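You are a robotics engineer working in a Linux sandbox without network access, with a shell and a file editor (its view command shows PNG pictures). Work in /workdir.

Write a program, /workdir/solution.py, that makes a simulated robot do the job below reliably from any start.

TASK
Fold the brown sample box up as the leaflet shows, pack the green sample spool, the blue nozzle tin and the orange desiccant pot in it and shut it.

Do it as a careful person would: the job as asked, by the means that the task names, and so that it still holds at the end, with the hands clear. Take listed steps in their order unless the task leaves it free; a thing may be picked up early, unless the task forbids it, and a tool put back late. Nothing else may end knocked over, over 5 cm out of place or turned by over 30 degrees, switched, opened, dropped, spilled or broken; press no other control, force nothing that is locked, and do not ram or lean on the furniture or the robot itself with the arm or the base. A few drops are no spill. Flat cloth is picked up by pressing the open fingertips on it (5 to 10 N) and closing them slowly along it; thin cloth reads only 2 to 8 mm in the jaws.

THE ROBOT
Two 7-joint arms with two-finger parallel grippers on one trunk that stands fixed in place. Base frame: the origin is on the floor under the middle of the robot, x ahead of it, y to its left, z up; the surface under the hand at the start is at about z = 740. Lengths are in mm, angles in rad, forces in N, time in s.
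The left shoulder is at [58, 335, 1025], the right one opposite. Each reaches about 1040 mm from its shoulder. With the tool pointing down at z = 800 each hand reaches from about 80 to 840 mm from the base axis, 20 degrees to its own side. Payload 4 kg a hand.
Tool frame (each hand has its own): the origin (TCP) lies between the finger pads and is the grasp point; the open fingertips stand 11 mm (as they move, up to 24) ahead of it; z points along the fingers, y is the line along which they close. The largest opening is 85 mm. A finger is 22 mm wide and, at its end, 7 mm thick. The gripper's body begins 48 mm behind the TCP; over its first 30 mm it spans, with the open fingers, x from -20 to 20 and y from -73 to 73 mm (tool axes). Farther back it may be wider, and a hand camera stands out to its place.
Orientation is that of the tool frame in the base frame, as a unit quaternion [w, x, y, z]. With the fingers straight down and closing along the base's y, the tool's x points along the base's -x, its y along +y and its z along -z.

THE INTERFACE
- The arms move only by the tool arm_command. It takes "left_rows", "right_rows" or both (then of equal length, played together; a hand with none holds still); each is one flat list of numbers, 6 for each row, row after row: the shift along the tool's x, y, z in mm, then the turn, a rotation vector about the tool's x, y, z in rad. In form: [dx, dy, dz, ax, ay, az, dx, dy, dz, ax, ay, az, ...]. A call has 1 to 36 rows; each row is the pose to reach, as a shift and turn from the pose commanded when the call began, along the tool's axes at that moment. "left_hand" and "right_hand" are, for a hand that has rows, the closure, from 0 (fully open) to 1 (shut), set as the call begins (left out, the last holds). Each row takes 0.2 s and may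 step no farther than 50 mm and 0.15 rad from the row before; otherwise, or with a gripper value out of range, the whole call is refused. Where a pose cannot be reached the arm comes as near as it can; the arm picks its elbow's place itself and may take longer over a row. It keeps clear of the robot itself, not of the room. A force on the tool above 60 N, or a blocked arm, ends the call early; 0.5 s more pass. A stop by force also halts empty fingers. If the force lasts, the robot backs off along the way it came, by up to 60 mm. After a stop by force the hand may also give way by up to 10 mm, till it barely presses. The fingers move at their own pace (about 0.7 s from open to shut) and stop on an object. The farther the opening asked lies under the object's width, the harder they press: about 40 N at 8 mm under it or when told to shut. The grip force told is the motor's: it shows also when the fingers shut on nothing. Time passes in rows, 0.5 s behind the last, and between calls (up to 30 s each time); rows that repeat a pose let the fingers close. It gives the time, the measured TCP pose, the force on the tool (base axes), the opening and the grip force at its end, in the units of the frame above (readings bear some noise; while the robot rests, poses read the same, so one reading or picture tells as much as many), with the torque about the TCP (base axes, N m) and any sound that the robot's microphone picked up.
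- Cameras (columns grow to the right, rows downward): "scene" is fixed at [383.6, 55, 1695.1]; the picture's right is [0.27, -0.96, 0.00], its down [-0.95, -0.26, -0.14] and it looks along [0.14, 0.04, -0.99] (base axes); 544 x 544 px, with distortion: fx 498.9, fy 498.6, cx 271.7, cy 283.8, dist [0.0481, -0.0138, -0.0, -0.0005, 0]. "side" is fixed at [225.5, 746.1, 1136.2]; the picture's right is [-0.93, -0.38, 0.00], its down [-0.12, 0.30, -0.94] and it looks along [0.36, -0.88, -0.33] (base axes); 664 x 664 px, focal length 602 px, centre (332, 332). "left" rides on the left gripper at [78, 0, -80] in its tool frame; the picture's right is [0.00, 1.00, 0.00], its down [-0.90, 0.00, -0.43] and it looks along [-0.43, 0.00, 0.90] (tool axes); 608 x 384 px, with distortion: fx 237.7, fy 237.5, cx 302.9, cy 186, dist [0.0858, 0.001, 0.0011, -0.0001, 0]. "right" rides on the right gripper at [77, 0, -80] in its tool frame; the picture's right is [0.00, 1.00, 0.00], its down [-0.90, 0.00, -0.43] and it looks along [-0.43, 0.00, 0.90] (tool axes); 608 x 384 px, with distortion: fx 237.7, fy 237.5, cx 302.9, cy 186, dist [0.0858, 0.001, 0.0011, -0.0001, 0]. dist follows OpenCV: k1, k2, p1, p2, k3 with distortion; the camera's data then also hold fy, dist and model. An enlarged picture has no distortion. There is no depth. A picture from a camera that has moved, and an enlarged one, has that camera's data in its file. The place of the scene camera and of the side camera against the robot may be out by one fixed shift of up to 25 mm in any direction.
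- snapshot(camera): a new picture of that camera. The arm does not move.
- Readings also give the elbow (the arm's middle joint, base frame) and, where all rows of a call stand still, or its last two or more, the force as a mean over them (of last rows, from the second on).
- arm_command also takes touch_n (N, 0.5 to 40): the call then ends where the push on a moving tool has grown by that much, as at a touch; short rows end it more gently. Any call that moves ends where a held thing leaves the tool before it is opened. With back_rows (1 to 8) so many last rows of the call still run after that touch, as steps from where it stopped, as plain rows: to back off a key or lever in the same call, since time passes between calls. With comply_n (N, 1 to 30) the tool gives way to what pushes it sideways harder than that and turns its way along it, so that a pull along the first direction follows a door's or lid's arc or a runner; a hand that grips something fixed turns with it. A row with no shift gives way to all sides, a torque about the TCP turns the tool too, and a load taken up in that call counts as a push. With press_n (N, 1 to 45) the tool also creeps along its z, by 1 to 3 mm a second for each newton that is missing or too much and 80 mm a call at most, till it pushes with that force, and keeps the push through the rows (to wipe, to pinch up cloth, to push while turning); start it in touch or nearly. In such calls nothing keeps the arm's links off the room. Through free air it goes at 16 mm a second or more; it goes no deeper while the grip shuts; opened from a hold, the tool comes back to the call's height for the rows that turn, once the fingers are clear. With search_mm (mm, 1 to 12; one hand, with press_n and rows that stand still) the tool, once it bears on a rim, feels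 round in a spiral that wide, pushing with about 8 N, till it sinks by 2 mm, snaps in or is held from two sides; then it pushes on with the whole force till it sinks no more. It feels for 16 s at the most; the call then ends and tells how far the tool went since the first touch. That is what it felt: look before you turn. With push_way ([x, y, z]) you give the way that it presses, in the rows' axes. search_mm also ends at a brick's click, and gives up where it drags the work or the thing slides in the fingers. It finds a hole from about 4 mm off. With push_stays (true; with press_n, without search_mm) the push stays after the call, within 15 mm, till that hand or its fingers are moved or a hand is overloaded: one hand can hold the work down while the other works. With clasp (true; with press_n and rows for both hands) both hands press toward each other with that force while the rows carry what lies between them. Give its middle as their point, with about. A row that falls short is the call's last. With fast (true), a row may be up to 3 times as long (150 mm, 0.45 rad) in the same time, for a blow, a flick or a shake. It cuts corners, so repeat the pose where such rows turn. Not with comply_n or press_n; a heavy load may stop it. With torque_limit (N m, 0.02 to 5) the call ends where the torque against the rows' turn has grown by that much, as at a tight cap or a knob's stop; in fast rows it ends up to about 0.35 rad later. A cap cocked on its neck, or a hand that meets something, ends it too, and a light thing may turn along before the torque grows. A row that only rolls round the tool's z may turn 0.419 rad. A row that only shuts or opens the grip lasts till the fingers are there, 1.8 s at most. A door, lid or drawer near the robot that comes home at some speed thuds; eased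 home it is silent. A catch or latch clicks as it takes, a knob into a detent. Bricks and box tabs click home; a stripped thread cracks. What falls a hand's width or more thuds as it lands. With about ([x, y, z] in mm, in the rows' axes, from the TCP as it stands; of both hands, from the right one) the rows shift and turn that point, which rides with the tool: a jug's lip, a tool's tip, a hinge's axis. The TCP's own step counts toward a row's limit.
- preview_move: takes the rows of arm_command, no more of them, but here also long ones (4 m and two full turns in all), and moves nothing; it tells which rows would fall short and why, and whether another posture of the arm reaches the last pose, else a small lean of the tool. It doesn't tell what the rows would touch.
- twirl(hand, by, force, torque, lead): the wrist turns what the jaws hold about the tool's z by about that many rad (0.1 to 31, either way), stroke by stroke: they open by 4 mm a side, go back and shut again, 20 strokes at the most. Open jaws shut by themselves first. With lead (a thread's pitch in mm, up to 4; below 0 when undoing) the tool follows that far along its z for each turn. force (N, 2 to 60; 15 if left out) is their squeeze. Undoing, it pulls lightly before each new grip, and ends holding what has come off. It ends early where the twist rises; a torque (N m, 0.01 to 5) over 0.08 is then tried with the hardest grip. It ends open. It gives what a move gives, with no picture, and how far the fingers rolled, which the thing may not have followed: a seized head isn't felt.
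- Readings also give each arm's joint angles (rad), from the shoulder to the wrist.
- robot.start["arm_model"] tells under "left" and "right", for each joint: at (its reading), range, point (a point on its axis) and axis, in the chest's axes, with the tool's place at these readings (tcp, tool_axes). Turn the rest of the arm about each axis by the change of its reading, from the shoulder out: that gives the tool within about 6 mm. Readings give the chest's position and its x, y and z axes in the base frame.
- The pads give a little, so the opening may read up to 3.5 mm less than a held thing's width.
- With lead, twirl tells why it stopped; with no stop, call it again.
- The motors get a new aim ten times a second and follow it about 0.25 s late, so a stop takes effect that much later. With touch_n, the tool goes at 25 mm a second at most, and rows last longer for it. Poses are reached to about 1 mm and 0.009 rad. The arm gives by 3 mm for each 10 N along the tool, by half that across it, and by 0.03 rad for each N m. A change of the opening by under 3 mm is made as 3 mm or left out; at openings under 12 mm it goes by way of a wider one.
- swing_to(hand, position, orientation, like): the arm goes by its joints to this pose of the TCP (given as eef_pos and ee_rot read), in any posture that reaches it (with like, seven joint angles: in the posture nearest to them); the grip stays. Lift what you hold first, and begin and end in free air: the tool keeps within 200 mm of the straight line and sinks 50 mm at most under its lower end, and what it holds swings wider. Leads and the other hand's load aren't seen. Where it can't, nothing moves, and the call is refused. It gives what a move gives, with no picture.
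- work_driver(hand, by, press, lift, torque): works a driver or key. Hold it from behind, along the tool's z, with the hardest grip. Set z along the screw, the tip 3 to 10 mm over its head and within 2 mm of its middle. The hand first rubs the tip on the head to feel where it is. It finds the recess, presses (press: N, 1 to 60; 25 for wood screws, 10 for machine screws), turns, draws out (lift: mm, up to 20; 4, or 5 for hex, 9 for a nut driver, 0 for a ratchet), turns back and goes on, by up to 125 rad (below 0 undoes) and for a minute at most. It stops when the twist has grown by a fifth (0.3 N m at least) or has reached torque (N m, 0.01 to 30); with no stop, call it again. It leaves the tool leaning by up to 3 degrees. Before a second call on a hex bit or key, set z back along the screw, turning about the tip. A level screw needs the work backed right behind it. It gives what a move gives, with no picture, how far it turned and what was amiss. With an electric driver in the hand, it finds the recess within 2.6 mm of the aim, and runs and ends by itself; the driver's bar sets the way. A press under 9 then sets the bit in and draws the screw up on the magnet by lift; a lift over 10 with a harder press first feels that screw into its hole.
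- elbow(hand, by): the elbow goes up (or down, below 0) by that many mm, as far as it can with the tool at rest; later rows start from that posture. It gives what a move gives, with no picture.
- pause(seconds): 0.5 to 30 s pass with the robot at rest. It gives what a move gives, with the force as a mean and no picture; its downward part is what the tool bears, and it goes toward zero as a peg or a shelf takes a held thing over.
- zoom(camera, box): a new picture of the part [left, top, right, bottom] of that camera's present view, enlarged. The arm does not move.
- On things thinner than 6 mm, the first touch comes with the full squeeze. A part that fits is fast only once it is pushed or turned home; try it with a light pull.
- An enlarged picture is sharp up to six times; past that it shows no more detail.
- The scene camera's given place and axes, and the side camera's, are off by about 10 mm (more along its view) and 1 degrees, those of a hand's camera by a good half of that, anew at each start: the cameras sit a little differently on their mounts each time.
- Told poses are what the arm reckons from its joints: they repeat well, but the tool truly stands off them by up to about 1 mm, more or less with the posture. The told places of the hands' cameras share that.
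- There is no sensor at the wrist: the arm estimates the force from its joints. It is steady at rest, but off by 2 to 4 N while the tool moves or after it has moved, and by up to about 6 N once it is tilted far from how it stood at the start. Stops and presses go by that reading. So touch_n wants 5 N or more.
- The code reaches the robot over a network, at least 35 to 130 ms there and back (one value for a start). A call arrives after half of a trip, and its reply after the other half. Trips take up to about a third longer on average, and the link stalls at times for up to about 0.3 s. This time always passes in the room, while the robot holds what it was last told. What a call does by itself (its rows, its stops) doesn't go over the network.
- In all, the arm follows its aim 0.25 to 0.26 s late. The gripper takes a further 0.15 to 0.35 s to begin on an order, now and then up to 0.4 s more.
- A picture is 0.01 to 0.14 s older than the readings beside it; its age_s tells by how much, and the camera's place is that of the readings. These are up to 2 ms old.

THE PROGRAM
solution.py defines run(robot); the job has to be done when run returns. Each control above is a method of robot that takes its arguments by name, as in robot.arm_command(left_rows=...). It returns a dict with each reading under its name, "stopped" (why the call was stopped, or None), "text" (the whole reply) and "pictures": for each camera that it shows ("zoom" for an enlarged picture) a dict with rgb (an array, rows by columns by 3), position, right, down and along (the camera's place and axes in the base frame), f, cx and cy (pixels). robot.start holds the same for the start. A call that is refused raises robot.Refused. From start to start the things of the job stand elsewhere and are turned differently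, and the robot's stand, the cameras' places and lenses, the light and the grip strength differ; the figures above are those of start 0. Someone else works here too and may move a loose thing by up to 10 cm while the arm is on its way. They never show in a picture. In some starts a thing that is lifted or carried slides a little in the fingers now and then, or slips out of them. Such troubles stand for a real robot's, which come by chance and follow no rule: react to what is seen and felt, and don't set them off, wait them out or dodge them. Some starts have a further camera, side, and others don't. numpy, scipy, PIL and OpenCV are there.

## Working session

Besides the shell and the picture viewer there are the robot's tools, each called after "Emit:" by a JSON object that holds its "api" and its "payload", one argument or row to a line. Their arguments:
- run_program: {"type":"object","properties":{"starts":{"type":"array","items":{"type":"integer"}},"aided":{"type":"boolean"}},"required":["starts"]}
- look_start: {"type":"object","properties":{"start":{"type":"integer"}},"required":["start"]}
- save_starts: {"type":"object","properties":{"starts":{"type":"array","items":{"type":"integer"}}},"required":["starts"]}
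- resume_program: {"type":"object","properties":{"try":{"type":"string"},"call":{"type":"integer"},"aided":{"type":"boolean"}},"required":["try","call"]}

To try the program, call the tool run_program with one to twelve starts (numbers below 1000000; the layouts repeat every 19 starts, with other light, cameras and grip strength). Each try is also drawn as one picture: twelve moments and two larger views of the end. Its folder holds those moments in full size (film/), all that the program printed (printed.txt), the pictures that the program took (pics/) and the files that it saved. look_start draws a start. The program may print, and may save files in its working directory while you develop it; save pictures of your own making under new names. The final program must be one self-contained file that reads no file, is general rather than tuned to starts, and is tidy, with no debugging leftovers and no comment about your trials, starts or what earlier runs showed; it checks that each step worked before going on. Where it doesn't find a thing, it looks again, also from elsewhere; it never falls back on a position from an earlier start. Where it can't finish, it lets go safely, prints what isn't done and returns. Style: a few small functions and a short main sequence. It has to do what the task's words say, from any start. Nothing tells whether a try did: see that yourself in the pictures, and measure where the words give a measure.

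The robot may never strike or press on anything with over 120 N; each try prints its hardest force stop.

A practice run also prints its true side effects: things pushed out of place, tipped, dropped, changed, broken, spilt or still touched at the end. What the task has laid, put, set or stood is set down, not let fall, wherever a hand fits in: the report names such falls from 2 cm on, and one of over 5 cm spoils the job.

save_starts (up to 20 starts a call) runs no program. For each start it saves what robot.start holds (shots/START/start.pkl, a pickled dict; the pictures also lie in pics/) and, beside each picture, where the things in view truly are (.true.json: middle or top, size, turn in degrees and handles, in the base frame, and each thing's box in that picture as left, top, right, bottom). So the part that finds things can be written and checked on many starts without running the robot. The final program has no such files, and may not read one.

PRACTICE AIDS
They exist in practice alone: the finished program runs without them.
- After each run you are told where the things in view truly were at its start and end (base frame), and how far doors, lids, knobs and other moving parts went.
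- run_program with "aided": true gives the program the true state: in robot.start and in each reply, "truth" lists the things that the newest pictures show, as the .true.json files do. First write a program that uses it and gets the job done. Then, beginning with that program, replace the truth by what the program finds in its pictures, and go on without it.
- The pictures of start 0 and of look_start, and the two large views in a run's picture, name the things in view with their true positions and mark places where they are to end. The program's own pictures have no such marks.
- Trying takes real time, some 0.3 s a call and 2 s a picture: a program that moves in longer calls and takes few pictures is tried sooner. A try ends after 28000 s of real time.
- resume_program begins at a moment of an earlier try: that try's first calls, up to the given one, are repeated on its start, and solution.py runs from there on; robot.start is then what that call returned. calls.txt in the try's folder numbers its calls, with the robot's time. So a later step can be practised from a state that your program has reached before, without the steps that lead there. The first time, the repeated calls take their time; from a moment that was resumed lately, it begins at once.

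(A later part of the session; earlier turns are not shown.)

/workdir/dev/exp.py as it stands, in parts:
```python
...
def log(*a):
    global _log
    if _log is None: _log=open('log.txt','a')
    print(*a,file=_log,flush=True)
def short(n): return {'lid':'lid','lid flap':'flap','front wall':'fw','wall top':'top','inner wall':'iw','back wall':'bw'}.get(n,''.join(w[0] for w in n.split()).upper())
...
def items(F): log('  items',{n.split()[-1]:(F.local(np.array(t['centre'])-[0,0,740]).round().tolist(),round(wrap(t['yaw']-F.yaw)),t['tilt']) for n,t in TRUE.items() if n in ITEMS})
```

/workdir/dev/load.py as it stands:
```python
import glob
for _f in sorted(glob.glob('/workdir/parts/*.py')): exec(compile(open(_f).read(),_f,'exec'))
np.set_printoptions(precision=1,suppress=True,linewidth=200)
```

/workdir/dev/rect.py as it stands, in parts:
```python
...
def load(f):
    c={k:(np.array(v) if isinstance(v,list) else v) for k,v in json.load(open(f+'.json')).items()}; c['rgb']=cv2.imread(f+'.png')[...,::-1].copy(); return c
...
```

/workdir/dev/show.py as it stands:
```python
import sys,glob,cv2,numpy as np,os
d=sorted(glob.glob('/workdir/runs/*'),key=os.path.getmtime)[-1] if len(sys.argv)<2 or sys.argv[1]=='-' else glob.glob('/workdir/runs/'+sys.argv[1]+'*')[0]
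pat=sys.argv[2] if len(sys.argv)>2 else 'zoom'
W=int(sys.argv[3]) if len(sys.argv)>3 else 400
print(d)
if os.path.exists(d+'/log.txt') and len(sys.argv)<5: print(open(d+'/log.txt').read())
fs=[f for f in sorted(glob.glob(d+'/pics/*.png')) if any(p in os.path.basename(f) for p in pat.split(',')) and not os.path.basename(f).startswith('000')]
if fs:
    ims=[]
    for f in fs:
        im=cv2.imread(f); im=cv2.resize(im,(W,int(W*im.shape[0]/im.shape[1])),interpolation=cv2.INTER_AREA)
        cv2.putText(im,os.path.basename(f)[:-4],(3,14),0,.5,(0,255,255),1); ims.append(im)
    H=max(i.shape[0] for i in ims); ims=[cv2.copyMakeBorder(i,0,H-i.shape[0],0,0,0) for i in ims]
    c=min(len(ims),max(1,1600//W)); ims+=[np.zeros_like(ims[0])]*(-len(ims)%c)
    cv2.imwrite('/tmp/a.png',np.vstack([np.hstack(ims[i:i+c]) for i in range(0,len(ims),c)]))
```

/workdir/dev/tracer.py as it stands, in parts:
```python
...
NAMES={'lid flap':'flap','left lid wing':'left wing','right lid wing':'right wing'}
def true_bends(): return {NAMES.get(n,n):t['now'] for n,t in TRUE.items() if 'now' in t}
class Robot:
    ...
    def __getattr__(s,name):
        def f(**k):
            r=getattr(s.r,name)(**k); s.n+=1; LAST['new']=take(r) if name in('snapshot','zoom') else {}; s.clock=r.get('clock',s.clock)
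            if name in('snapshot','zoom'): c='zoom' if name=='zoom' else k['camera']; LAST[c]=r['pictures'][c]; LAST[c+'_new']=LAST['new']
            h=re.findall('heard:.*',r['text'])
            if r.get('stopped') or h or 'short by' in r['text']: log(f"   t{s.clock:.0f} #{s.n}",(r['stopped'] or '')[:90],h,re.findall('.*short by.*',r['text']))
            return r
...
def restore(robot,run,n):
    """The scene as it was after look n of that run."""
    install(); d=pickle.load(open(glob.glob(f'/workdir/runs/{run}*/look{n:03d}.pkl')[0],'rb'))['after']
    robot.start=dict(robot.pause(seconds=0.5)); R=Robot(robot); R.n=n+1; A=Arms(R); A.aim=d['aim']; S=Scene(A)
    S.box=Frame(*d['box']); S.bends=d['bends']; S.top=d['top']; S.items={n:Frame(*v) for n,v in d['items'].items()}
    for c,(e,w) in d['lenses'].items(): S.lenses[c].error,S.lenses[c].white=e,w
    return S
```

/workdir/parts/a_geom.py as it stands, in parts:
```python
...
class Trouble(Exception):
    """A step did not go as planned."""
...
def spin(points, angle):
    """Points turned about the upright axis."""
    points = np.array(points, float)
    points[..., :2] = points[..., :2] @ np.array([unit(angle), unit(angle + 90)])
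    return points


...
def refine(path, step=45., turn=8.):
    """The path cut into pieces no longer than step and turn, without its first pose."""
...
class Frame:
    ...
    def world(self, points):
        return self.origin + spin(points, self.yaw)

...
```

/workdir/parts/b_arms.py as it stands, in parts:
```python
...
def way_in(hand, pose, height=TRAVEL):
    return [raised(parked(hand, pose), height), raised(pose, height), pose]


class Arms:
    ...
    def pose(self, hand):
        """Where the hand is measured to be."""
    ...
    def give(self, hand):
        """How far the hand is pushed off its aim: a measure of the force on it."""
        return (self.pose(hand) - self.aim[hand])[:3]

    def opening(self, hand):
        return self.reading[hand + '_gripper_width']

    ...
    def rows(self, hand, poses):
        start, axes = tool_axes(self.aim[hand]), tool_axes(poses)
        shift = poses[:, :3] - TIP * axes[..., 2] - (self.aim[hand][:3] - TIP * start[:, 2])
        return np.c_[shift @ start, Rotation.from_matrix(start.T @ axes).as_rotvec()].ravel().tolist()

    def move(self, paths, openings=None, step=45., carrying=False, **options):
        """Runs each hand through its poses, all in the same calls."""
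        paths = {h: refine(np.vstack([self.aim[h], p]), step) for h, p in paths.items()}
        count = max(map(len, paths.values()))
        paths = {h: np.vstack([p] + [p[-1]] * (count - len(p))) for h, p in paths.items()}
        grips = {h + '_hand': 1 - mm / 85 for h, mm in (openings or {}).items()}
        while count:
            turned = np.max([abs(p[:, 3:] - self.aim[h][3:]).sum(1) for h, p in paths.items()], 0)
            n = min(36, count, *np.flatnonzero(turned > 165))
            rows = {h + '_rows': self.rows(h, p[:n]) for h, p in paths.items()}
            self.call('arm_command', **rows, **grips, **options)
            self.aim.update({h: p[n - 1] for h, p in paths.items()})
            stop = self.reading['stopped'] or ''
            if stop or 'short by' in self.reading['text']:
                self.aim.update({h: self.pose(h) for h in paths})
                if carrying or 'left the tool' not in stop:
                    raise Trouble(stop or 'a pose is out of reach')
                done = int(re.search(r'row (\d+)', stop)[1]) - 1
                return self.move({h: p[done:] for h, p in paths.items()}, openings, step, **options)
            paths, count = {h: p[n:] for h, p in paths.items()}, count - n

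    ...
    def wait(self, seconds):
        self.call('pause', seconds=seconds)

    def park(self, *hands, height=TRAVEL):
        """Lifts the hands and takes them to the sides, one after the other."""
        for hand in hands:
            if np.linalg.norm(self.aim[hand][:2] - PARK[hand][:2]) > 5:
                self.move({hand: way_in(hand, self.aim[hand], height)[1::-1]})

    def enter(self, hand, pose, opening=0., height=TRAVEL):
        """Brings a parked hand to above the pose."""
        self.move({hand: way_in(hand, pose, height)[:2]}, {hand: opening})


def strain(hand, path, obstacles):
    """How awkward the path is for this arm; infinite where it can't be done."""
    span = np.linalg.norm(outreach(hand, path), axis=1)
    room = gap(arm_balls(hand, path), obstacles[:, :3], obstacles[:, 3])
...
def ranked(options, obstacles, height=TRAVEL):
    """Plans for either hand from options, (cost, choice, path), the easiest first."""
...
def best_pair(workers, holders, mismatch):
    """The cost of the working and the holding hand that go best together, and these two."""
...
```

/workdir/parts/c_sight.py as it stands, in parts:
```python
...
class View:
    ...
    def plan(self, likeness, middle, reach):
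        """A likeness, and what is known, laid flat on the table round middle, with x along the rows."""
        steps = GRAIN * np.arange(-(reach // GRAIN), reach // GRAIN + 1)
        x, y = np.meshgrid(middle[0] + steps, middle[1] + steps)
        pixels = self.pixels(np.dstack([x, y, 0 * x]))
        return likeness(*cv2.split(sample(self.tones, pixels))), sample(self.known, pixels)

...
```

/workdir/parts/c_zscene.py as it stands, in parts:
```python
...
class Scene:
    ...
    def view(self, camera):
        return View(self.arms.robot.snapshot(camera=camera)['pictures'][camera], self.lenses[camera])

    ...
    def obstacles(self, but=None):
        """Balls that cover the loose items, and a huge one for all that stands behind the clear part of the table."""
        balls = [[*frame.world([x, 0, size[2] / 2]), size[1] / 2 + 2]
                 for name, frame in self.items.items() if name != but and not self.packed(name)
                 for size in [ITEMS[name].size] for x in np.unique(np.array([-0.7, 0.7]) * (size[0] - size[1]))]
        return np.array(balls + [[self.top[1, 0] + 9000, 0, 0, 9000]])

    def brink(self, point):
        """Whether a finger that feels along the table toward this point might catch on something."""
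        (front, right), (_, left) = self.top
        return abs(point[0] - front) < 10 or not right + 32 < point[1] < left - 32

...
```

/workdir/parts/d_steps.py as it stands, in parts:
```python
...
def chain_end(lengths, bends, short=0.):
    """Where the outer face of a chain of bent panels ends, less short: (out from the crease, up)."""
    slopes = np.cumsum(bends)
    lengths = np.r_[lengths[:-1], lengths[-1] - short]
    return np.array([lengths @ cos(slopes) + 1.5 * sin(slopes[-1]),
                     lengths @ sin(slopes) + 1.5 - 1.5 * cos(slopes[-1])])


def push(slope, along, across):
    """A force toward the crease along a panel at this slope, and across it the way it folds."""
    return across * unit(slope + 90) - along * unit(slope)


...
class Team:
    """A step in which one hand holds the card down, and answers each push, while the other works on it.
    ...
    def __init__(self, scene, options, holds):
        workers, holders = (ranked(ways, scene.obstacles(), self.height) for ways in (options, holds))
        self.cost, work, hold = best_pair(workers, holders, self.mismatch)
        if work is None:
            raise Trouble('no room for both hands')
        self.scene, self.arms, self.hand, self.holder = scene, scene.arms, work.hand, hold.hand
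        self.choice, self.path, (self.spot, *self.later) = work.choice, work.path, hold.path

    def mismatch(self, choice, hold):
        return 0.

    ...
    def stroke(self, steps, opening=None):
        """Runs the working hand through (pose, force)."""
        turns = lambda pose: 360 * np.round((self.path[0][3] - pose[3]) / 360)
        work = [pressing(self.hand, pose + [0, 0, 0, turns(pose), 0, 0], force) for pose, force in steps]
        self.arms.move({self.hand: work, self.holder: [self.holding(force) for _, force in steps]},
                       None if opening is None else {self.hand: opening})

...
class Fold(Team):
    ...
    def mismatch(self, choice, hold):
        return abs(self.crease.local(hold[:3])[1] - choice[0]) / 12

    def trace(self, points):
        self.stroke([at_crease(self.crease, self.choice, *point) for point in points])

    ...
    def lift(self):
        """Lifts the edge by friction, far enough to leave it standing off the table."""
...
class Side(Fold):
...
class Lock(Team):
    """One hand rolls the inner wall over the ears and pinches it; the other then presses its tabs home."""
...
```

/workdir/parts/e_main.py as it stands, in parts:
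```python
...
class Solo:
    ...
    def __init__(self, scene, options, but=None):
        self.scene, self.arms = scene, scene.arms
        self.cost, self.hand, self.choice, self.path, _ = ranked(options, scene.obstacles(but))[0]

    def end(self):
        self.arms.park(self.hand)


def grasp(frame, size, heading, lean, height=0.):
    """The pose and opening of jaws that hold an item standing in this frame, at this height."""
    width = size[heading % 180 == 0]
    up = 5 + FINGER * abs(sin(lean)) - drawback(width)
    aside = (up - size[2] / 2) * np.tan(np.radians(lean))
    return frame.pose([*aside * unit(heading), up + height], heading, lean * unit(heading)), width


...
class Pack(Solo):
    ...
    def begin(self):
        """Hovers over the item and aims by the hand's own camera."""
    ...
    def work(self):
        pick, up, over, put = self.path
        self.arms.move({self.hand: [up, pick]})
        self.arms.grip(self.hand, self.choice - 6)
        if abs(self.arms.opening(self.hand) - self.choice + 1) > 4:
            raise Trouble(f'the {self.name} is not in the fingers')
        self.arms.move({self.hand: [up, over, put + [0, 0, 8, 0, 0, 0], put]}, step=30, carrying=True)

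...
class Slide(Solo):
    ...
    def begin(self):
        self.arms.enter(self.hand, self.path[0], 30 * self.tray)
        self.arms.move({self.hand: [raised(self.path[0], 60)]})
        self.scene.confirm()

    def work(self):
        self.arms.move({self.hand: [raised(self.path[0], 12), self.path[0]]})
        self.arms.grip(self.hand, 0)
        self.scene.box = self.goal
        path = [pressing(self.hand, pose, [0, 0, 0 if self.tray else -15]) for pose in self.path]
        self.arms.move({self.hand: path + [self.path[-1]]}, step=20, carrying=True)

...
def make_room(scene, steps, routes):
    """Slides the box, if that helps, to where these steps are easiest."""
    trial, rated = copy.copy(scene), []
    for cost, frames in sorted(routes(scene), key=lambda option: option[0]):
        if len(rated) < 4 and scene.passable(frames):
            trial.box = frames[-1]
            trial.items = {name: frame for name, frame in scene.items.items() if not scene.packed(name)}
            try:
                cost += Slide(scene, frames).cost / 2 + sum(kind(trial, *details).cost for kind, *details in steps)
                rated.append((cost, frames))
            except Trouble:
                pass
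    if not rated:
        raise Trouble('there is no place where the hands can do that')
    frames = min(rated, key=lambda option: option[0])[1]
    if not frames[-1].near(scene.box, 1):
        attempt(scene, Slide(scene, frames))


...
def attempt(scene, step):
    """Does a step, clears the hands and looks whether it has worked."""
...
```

```bash
cd /workdir && python - <<'E'
s=open('parts/b_arms.py').read()
old=s[s.index("            if stop or 'short by' in self.reading['text']:"):s.index("            paths, count = {h: p[n:]")]
new='''            short = re.search(r'(\\w+) hand out of reach.*?row (\\d+)', self.reading['text'])
            if short and not stop:
                self.aim.update({h: p[int(short[2]) - 1] for h, p in paths.items()}, **{short[1]: self.pose(short[1])})
                raise Trouble('a pose is out of reach')
            if stop:
                self.aim.update({h: self.pose(h) for h in paths})
                if carrying or 'left the tool' not in stop:
                    raise Trouble(stop)
                done = int(re.search(r'row (\\d+)', stop)[1]) - 1
                return self.move({h: p[done:] for h, p in paths.items()}, openings, step, **options)
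'''
s=s.replace(old,new)
s=s.replace('''                self.move({hand: way_in(hand, self.aim[hand], height)[1::-1]})
''','''                self.move({hand: way_in(hand, self.aim[hand], height)[1::-1]})
                if np.linalg.norm(self.give(hand)) > 5:
                    self.aim[hand] = self.pose(hand)

    def can_follow(self, plan):
        """Whether the robot finds that a parked hand reaches all of this plan."""
        poses = refine(np.array([self.aim[plan.hand], *way_in(plan.hand, plan.path[0])[:2]]), 150, 45)
        poses = np.vstack([poses, plan.path[::len(plan.path) // 20 + 1]])
        return 'short by' not in self.robot.preview_move(**{plan.hand + '_rows': self.rows(plan.hand, poses)})['text']
''')
open('parts/b_arms.py','w').write(s)
s=open('parts/d_steps.py').read()
old=s[s.index("        workers, holders = (ranked("):s.index("    def mismatch(self, choice, hold):\n        return 0.")]
new='''        self.scene, self.arms = scene, scene.arms
        workers, holders = (ranked(ways, scene.obstacles(), self.height) for ways in (options, holds))
        for _ in range(30):
            self.cost, work, hold = best_pair(workers, holders, self.mismatch)
            unfit = [plan for plan in (work, hold) if plan and not scene.allows(plan)]
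            if not unfit:
                break
            workers, holders = ([plan for plan in plans if plan is not unfit[0]] for plans in (workers, holders))
        if unfit or not work:
            raise Trouble('no room for both hands')
        self.hand, self.choice, self.path = work.hand, work.choice, work.path
        self.holder, (self.spot, *self.later) = hold.hand, hold.path

'''
s=s.replace(old,new)
open('parts/d_steps.py','w').write(s)
s=open('parts/e_main.py').read()
s=s.replace('''        self.cost, self.hand, self.choice, self.path, _ = ranked(options, scene.obstacles(but))[0]
''','''        plan = next(filter(scene.allows, ranked(options, scene.obstacles(but))[:30]), None)
        if not plan:
            raise Trouble('no hand can get there')
        self.cost, self.hand, self.choice, self.path, _ = plan
''')
s=s.replace('''    trial, rated = copy.copy(scene), []
''','''    trial, rated = copy.copy(scene), []
    trial.arms = None
''')
open('parts/e_main.py','w').write(s)
s=open('parts/c_zscene.py').read()
s=s.replace('''    def brink(self''','''    def allows(self, plan):
        """Whether the robot agrees to a plan; in a scene without arms, steps are only rehearsed."""
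        return not self.arms or self.arms.can_follow(plan)

    def brink(self''')
open('parts/c_zscene.py','w').write(s)
s=open('dev/tracer.py').read()
s=s.replace("log(f\"   t{s.clock:.0f} #{s.n}\",(r['stopped'] or '')[:90],h,re.findall('.*short by.*',r['text']))","log(f\"   t{s.clock:.0f} #{s.n}\",(r.get('stopped') or '')[:70],*h,*[x[:150] for x in re.findall('.*short by.*',r['text'])])")
s+='''
def spyglass(S,names,point=(0,-66,30),size=120,cam='side'):
    """Logs true bends after every stroke."""
    R=S.arms.robot; stroke=Team.stroke
    def lk(tag=''):
        new=view(R.r,S.box.world(point),size,cam); B=true_bends(); R.n+=1
        log(f'    t{R.clock:.0f}',tag,' '.join(f"{short(n)}={B[n]:.0f}"+('' if n in {NAMES.get(k,k) for k in new} else '?') for n in names if n in B),*[f'{h[0]} {spin(S.arms.give(h),-S.box.yaw)} w{S.arms.opening(h):.0f}' for h in HANDS])
    def st(T,*a,**k): stroke(T,*a,**k); lk()
    Team.stroke=st; return lk
'''
open('dev/tracer.py','w').write(s)
E
cat > solution.py <<'E'
import sys; sys.path.insert(0,'/workdir/dev')
from tracer import *
def run(robot):
    S=restore(robot,'065',113); A=S.arms
    spyglass(S,['front wall','wall top','inner wall','left side','right side','left front ear','right front ear'])
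    load.attempt(S,Lock(S))
E
```

```text
(no output)
```

Emit:
{"api": "resume_program", "payload": {
  "try": "065_start24",
  "call": 113,
  "aided": true
}}

```text
start 24: the program ran to its end; ended at 309 s after 39 calls; force stops 0; side effects: none; picture: runs/067_start24/film.png
truly, at the start (base frame, mm): brown sample box middle [512.0, -54.0, 741.0], turned -69.0 degrees; green sample spool middle [559.0, 197.0, 752.0], turned 22.0 degrees; brown sample box inside top [513.0, -53.0, 743.0], turned -69.0 degrees; blue nozzle tin middle [422.0, -258.0, 750.0], turned -37.0 degrees; orange desiccant pot middle [642.0, -249.0, 754.0], turned -116.0 degrees; brown sample box right front ear middle [466.0, -191.0, 741.0], turned to -0.0 degrees (shut 90.0, open 0.0); brown sample box left side middle [472.0, 51.0, 741.0], turned to 0.0 degrees (shut 90.0, open 0.0); brown sample box left back ear middle [555.0, 82.0, 741.0], turned to 0.0 degrees (shut 90.0, open 0.0); brown sample box left front ear middle [387.0, 19.0, 741.0], turned to -0.0 degrees (shut 90.0, open 0.0); brown sample box right side middle [551.0, -159.0, 741.0], turned to 0.0 degrees (shut 90.0, open 0.0); brown sample box wall top middle [405.0, -94.0, 741.0], turned to -0.0 degrees (shut 90.0, open 0.0); brown sample box front wall middle [428.0, -86.0, 741.0], turned to -0.0 degrees (shut 90.0, open 0.0); brown sample box inner wall middle [383.0, -102.0, 741.0], turned to -0.0 degrees (shut 90.0, open 0.0); brown sample box left lid wing middle [641.0, 104.0, 741.0], turned to 0.0 degrees (shut 90.0, open 0.0); brown sample box right back ear middle [634.0, -127.0, 741.0], turned to 0.0 degrees (shut 90.0, open 0.0); brown sample box back wall middle [596.0, -22.0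, 741.0], turned to -0.0 degrees (shut 90.0, open 0.0)
truly, at the end (base frame, mm): brown sample box middle [509.0, -58.0, 742.0], turned -70.0 degrees; green sample spool middle [559.0, 197.0, 752.0], turned 22.0 degrees; brown sample box inside top [510.0, -58.0, 743.0], turned -70.0 degrees; blue nozzle tin middle [422.0, -258.0, 750.0], turned -37.0 degrees; orange desiccant pot middle [642.0, -249.0, 754.0], turned -116.0 degrees; yellow cloth middle [613.0, 479.0, 758.0], its own corners [[541.0, 550.0, 743.0], [611.0, 472.0, 743.0], [738.0, 434.0, 743.0], [544.0, 466.0, 743.0]], 25% lying open; brown sample box right front ear middle [469.0, -143.0, 762.0], turned to 89.5 degrees (shut 90.0, open 0.0); brown sample box right side middle [540.0, -145.0, 762.0], turned to 89.5 degrees (shut 90.0, open 0.0); brown sample box wall top middle [447.0, -81.0, 782.0], turned to 92.8 degrees (shut 90.0, open 0.0); brown sample box front wall middle [443.0, -82.0, 762.0], turned to 89.3 degrees (shut 90.0, open 0.0); brown sample box inner wall middle [450.0, -79.0, 762.0], turned to 86.2 degrees (shut 90.0, open 0.0); brown sample box left front ear middle [425.0, -18.0, 762.0], turned to 89.5 degrees (shut 90.0, open 0.0); brown sample box right back ear middle [599.0, -99.0, 762.0], turned to 76.4 degrees (shut 90.0, open 0.0); brown sample box left side middle [478.0, 28.0, 762.0], turned to 89.5 degrees (shut 90.0, open 0.0)
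truly, parts that move: brown sample box right front ear turns from 90 (shut) to 0 (open) degrees: -0 at the start, -0 to 110.1 on the way, 89.5 at the end; brown sample box left side turns from 90 (shut) to 0 (open) degrees: 0 at the start, 0 to 89.5 on the way, 89.5 at the end; brown sample box left back ear turns from 90 (shut) to 0 (open) degrees: 0 at the start, 0 to 79.5 on the way, 79.1 at the end; brown sample box left front ear turns from 90 (shut) to 0 (open) degrees: -0 at the start, -0 to 112 on the way, 89.5 at the end; brown sample box right side turns from 90 (shut) to 0 (open) degrees: 0 at the start, 0 to 89.5 on the way, 89.5 at the end; brown sample box wall top turns from 90 (shut) to 0 (open) degrees: -0 at the start, -0 to 93.7 on the way, 92.8 at the end; brown sample box front wall turns from 90 (shut) to 0 (open) degrees: -0 at the start, -0 to 94.7 on the way, 89.3 at the end; brown sample box inner wall turns from 90 (shut) to 0 (open) degrees: -0 at the start, -0 to 122.9 on the way, 86.2 at the end
```

```bash
cd /workdir && python dev/show.py - zoom 266
```

```text
/workdir/runs/067_start24
   t0 #115  left hand would fall short: row 8 (row 8: the arm would meet the robot's body; short by 27.0 mm and 0.0 rad; another posture of the arm reaches the la
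   t0 #116  right hand would fall short: row 5, 6 (row 5: joint 6, 7 at its end (1 is at the shoulder); short by 2.0 mm and 0.925 rad; another posture of the arm 
Lock  left 26 (-35, -90, 0)
    t284  fw=95 top=31 iw=50 LS=77 RS=76 LFE=111 RFE=110 l [1.  0.5 3.4] w45 r [-0.1  9.8 23.7] w0
    t285  fw=94 top=26 iw=61 LS=77 RS=77 LFE=111 RFE=109 l [ 1.2  4.7 12.7] w40 r [-0.1  9.8 23.7] w0
    t286  fw=94 top=27 iw=63 LS=78 RS=78 LFE=112 RFE=110 l [ 1.4  1.  19.3] w36 r [ 0.1  9.7 23.6] w0
    t288  fw=94 top=28 iw=64 LS=79 RS=79 LFE=112 RFE=110 l [ 1.4  4.8 23.6] w31 r [ 0.1  9.8 23.6] w0
    t289  fw=93 top=21 iw=75 LS=79 RS=79 LFE=110 RFE=108 l [ 1.1  7.8 26.6] w26 r [ 0.1  9.8 23.6] w0
    t291  fw=92 top=8 iw=94 LS=81 RS=80 LFE=105 RFE=104 l [ 0.5  8.8 27.1] w23 r [ 0.2  9.7 23.6] w0
    t292  fw=92 top=12 iw=94 LS=82 RS=82 LFE=105 RFE=103 l [-0.2 10.4 29.3] w22 r [ 0.2  9.7 23.6] w0
   t295 #139 stopped in row 8 (left hand): the held thing left the tool; the comman
   t297 #141  heard: click, click
    t297  fw=90 top=87 iw=94 LS=89 RS=89 LFE=90 RFE=90 l [1.8 0.8 8.1] w10 r [ 0.7  8.7 16.5] w0
    t300  fw=90 top=91 iw=90 LS=89 RS=89 LFE=90 RFE=90 l [3.1 1.1 8.7] w15 r [ 0.7  7.6 16.3] w0
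    t302  fw=90 top=92 iw=88 LS=89 RS=89 LFE=90 RFE=90 l [2.6 0.6 8.2] w26 r [ 0.7  7.5 16.2] w0
  look t309 #151 box [508.  -60.4 -69.9] err [ 1.9 -1.7  0.1] RFE=90 iw=86~96 top=93~84 RS=90 fw=89~93 LS=90 LFE=90 RBE=76 LBE=79
```

View /tmp/a.png

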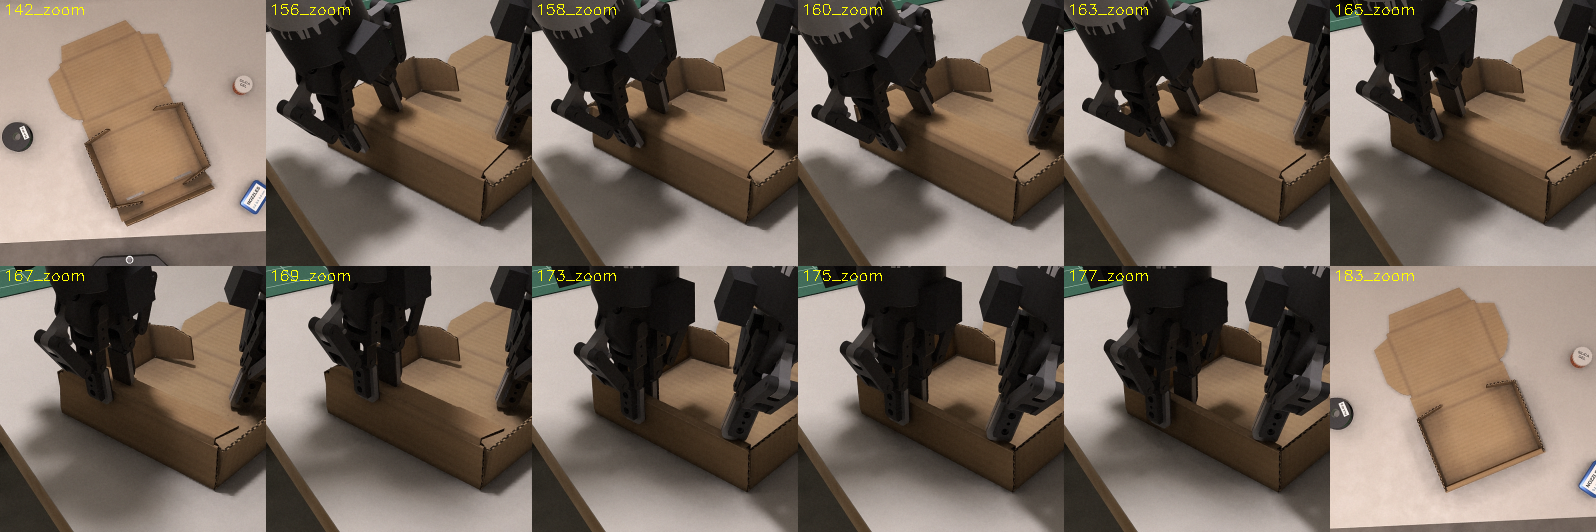

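```bash
cd /workdir && python - <<'E'
import pickle,glob
for f in sorted(glob.glob('runs/065*/look*.pkl'))[:7]:
    d=pickle.load(open(f,'rb')); print(f[-7:-4],{n:(t['now'],n in d['new']) for n,t in d['true'].items() if 'side' in n})
E
cat > solution.py <<'E'
import sys; sys.path.insert(0,'/workdir/dev')
from tracer import *
def run(robot):
    S=restore(robot,'065',22); A=S.arms
    stroke=Team.stroke
    lk=spyglass(S,['left side','left front ear','left back ear'],(-92,0,20),130); Team.stroke=stroke
    T=Side(S,'left'); T.begin(); T.lift(); lk('lifted')
    def pts(end): 
        return [(np.maximum(chain_end(T.lengths,[s],8*(s>=90))-[0,8*(s<90)],[-np.inf,1]),push(s,4*max(0,cos(s)),4)) for s in np.linspace(20,end,12)]
    i=0
    for end,force,hold in ((149,8,5),(149,8,25),(155,12,5),(160,16,5),(165,22,5)):
        P=pts(end); T.trace(P[i:]+[(P[-1][0],push(end,0,force))]); A.wait(hold); lk(f'held {end} {force} {hold}')
        T.trace([(p,) for p,_ in P[:3:-1]]); i=4; lk('rest')
    A.wait(30); lk('later'); T.end()
E
```

```text
Traceback (most recent call last):
  File "<stdin>", line 3, in <module>
KeyError: 'now'
```

Emit:
{"api": "resume_program", "payload": {
  "try": "065_start24",
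  "call": 22,
  "aided": true
}}

```text
start 24: the program crashed; ended at 54 s after 11 calls; force stops 1, the hardest at 60 N; side effects: kit box is still touched; picture: runs/068_start24/film.png
truly, at the start (base frame, mm): brown sample box middle [512.0, -54.0, 741.0], turned -69.0 degrees; green sample spool middle [559.0, 197.0, 752.0], turned 22.0 degrees; brown sample box inside top [513.0, -53.0, 743.0], turned -69.0 degrees; blue nozzle tin middle [422.0, -258.0, 750.0], turned -37.0 degrees; orange desiccant pot middle [642.0, -249.0, 754.0], turned -116.0 degrees; brown sample box right front ear middle [466.0, -191.0, 741.0], turned to -0.0 degrees (shut 90.0, open 0.0); brown sample box left side middle [472.0, 51.0, 741.0], turned to 0.0 degrees (shut 90.0, open 0.0); brown sample box left back ear middle [555.0, 82.0, 741.0], turned to 0.0 degrees (shut 90.0, open 0.0); brown sample box left front ear middle [387.0, 19.0, 741.0], turned to -0.0 degrees (shut 90.0, open 0.0); brown sample box right side middle [551.0, -159.0, 741.0], turned to 0.0 degrees (shut 90.0, open 0.0); brown sample box wall top middle [405.0, -94.0, 741.0], turned to -0.0 degrees (shut 90.0, open 0.0); brown sample box front wall middle [428.0, -86.0, 741.0], turned to -0.0 degrees (shut 90.0, open 0.0); brown sample box inner wall middle [383.0, -102.0, 741.0], turned to -0.0 degrees (shut 90.0, open 0.0); brown sample box left lid wing middle [641.0, 104.0, 741.0], turned to 0.0 degrees (shut 90.0, open 0.0); brown sample box right back ear middle [634.0, -127.0, 741.0], turned to 0.0 degrees (shut 90.0, open 0.0); brown sample box back wall middle [596.0, -22.0, 741.0], turned to -0.0 degrees (shut 90.0, open 0.0)
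truly, at the end (base frame, mm): brown sample box middle [510.0, -51.0, 741.0], turned -69.0 degrees; green sample spool middle [559.0, 197.0, 752.0], turned 22.0 degrees; brown sample box inside top [512.0, -50.0, 743.0], turned -69.0 degrees; blue nozzle tin middle [422.0, -258.0, 750.0], turned -37.0 degrees; orange desiccant pot middle [642.0, -249.0, 754.0], turned -116.0 degrees; brown sample box left side middle [471.0, 54.0, 743.0], turned to 3.8 degrees (shut 90.0, open 0.0); brown sample box right side middle [550.0, -156.0, 742.0], turned to 0.4 degrees (shut 90.0, open 0.0); brown sample box left back ear middle [554.0, 85.0, 743.0], turned to 0.2 degrees (shut 90.0, open 0.0); brown sample box left front ear middle [385.0, 21.0, 743.0], turned to -0.0 degrees (shut 90.0, open 0.0); brown sample box front wall middle [426.0, -83.0, 742.0], turned to 0.0 degrees (shut 90.0, open 0.0); brown sample box right front ear middle [464.0, -188.0, 742.0], turned to 0.0 degrees (shut 90.0, open 0.0); brown sample box back wall middle [594.0, -19.0, 742.0], turned to 0.0 degrees (shut 90.0, open 0.0); brown sample box right back ear middle [633.0, -124.0, 742.0], turned to 0.5 degrees (shut 90.0, open 0.0); brown sample box wall top middle [404.0, -91.0, 742.0], turned to -0.0 degrees (shut 90.0, open 0.0); brown sample box inner wall middle [382.0, -100.0, 742.0], turned to -0.0 degrees (shut 90.0, open 0.0); brown sample box left lid wing middle [640.0, 107.0, 742.0], turned to -0.0 degrees (shut 90.0, open 0.0)
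truly, parts that move: brown sample box right front ear turns from 90 (shut) to 0 (open) degrees: -0 at the start, -0 to -0 on the way, 0 at the end; brown sample box left side turns from 90 (shut) to 0 (open) degrees: 0 at the start, 0 to 3.8 on the way, 3.8 at the end; brown sample box left back ear turns from 90 (shut) to 0 (open) degrees: 0 at the start, 0 to 0.2 on the way, 0.2 at the end; brown sample box left front ear turns from 90 (shut) to 0 (open) degrees: -0 at the start, -0 to -0 on the way, -0 at the end; brown sample box right side turns from 90 (shut) to 0 (open) degrees: 0 at the start, 0 to 0.4 on the way, 0.4 at the end; brown sample box wall top turns from 90 (shut) to 0 (open) degrees: -0 at the start, -0 to -0 on the way, -0 at the end; brown sample box front wall turns from 90 (shut) to 0 (open) degrees: -0 at the start, -0 to -0 on the way, 0 at the end; brown sample box inner wall turns from 90 (shut) to 0 (open) degrees: -0 at the start, -0 to -0 on the way, -0 at the end
Traceback (most recent call last):
  File "solution.py", line 7, in run
    T=Side(S,'left'); T.begin(); T.lift(); lk('lifted')
                                 ~~~~~~^^
  File "/workdir/parts/d_steps.py", line 127, in lift
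    self.trace(points[:7])
    ~~~~~~~~~~^^^^^^^^^^^^
  File "/workdir/parts/d_steps.py", line 107, in trace
    self.stroke([at_crease(self.crease, self.choice, *point) for point in points])
    ~~~~~~~~~~~^^^^^^^^^^^^^^^^^^^^^^^^^^^^^^^^^^^^^^^^^^^^^^^^^^^^^^^^^^^^^^^^^^^
  File "/workdir/parts/d_steps.py", line 66, in stroke
    self.arms.move({self.hand: work, self.holder: [self.holding(force) for _, force in steps]},
    ~~~~~~~~~~~~~~^^^^^^^^^^^^^^^^^^^^^^^^^^^^^^^^^^^^^^^^^^^^^^^^^^^^^^^^^^^^^^^^^^^^^^^^^^^^^
  File "/workdir/parts/b_arms.py", line 135, in move
    raise Trouble(stop)
load.Trouble: stopped in row 7 (right hand): the force on the tool passed its limit at 60 N (the readings are from after the stop); the commanded pose is now the measured one
```

```bash
cd /workdir && python dev/show.py - zoom 266
```

```text
/workdir/runs/068_start24
   t54 #33 stopped in row 7 (right hand): the force on the tool passed its limit 
```

```bash
cd /workdir; wc -l parts/*.py dev/*.py
```

```text
  100 parts/a_geom.py
  205 parts/b_arms.py
  261 parts/c_sight.py
  114 parts/c_zscene.py
  345 parts/d_steps.py
  184 parts/e_main.py
  375 dev/d_steps_old.py
   46 dev/exp.py
  114 dev/lib.py
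    3 dev/load.py
   21 dev/off.py
   47 dev/prim.py
   13 dev/rect.py
   22 dev/replay.py
   15 dev/show.py
   16 dev/sol_lid.py
   78 dev/tracer.py
 1959 total
```

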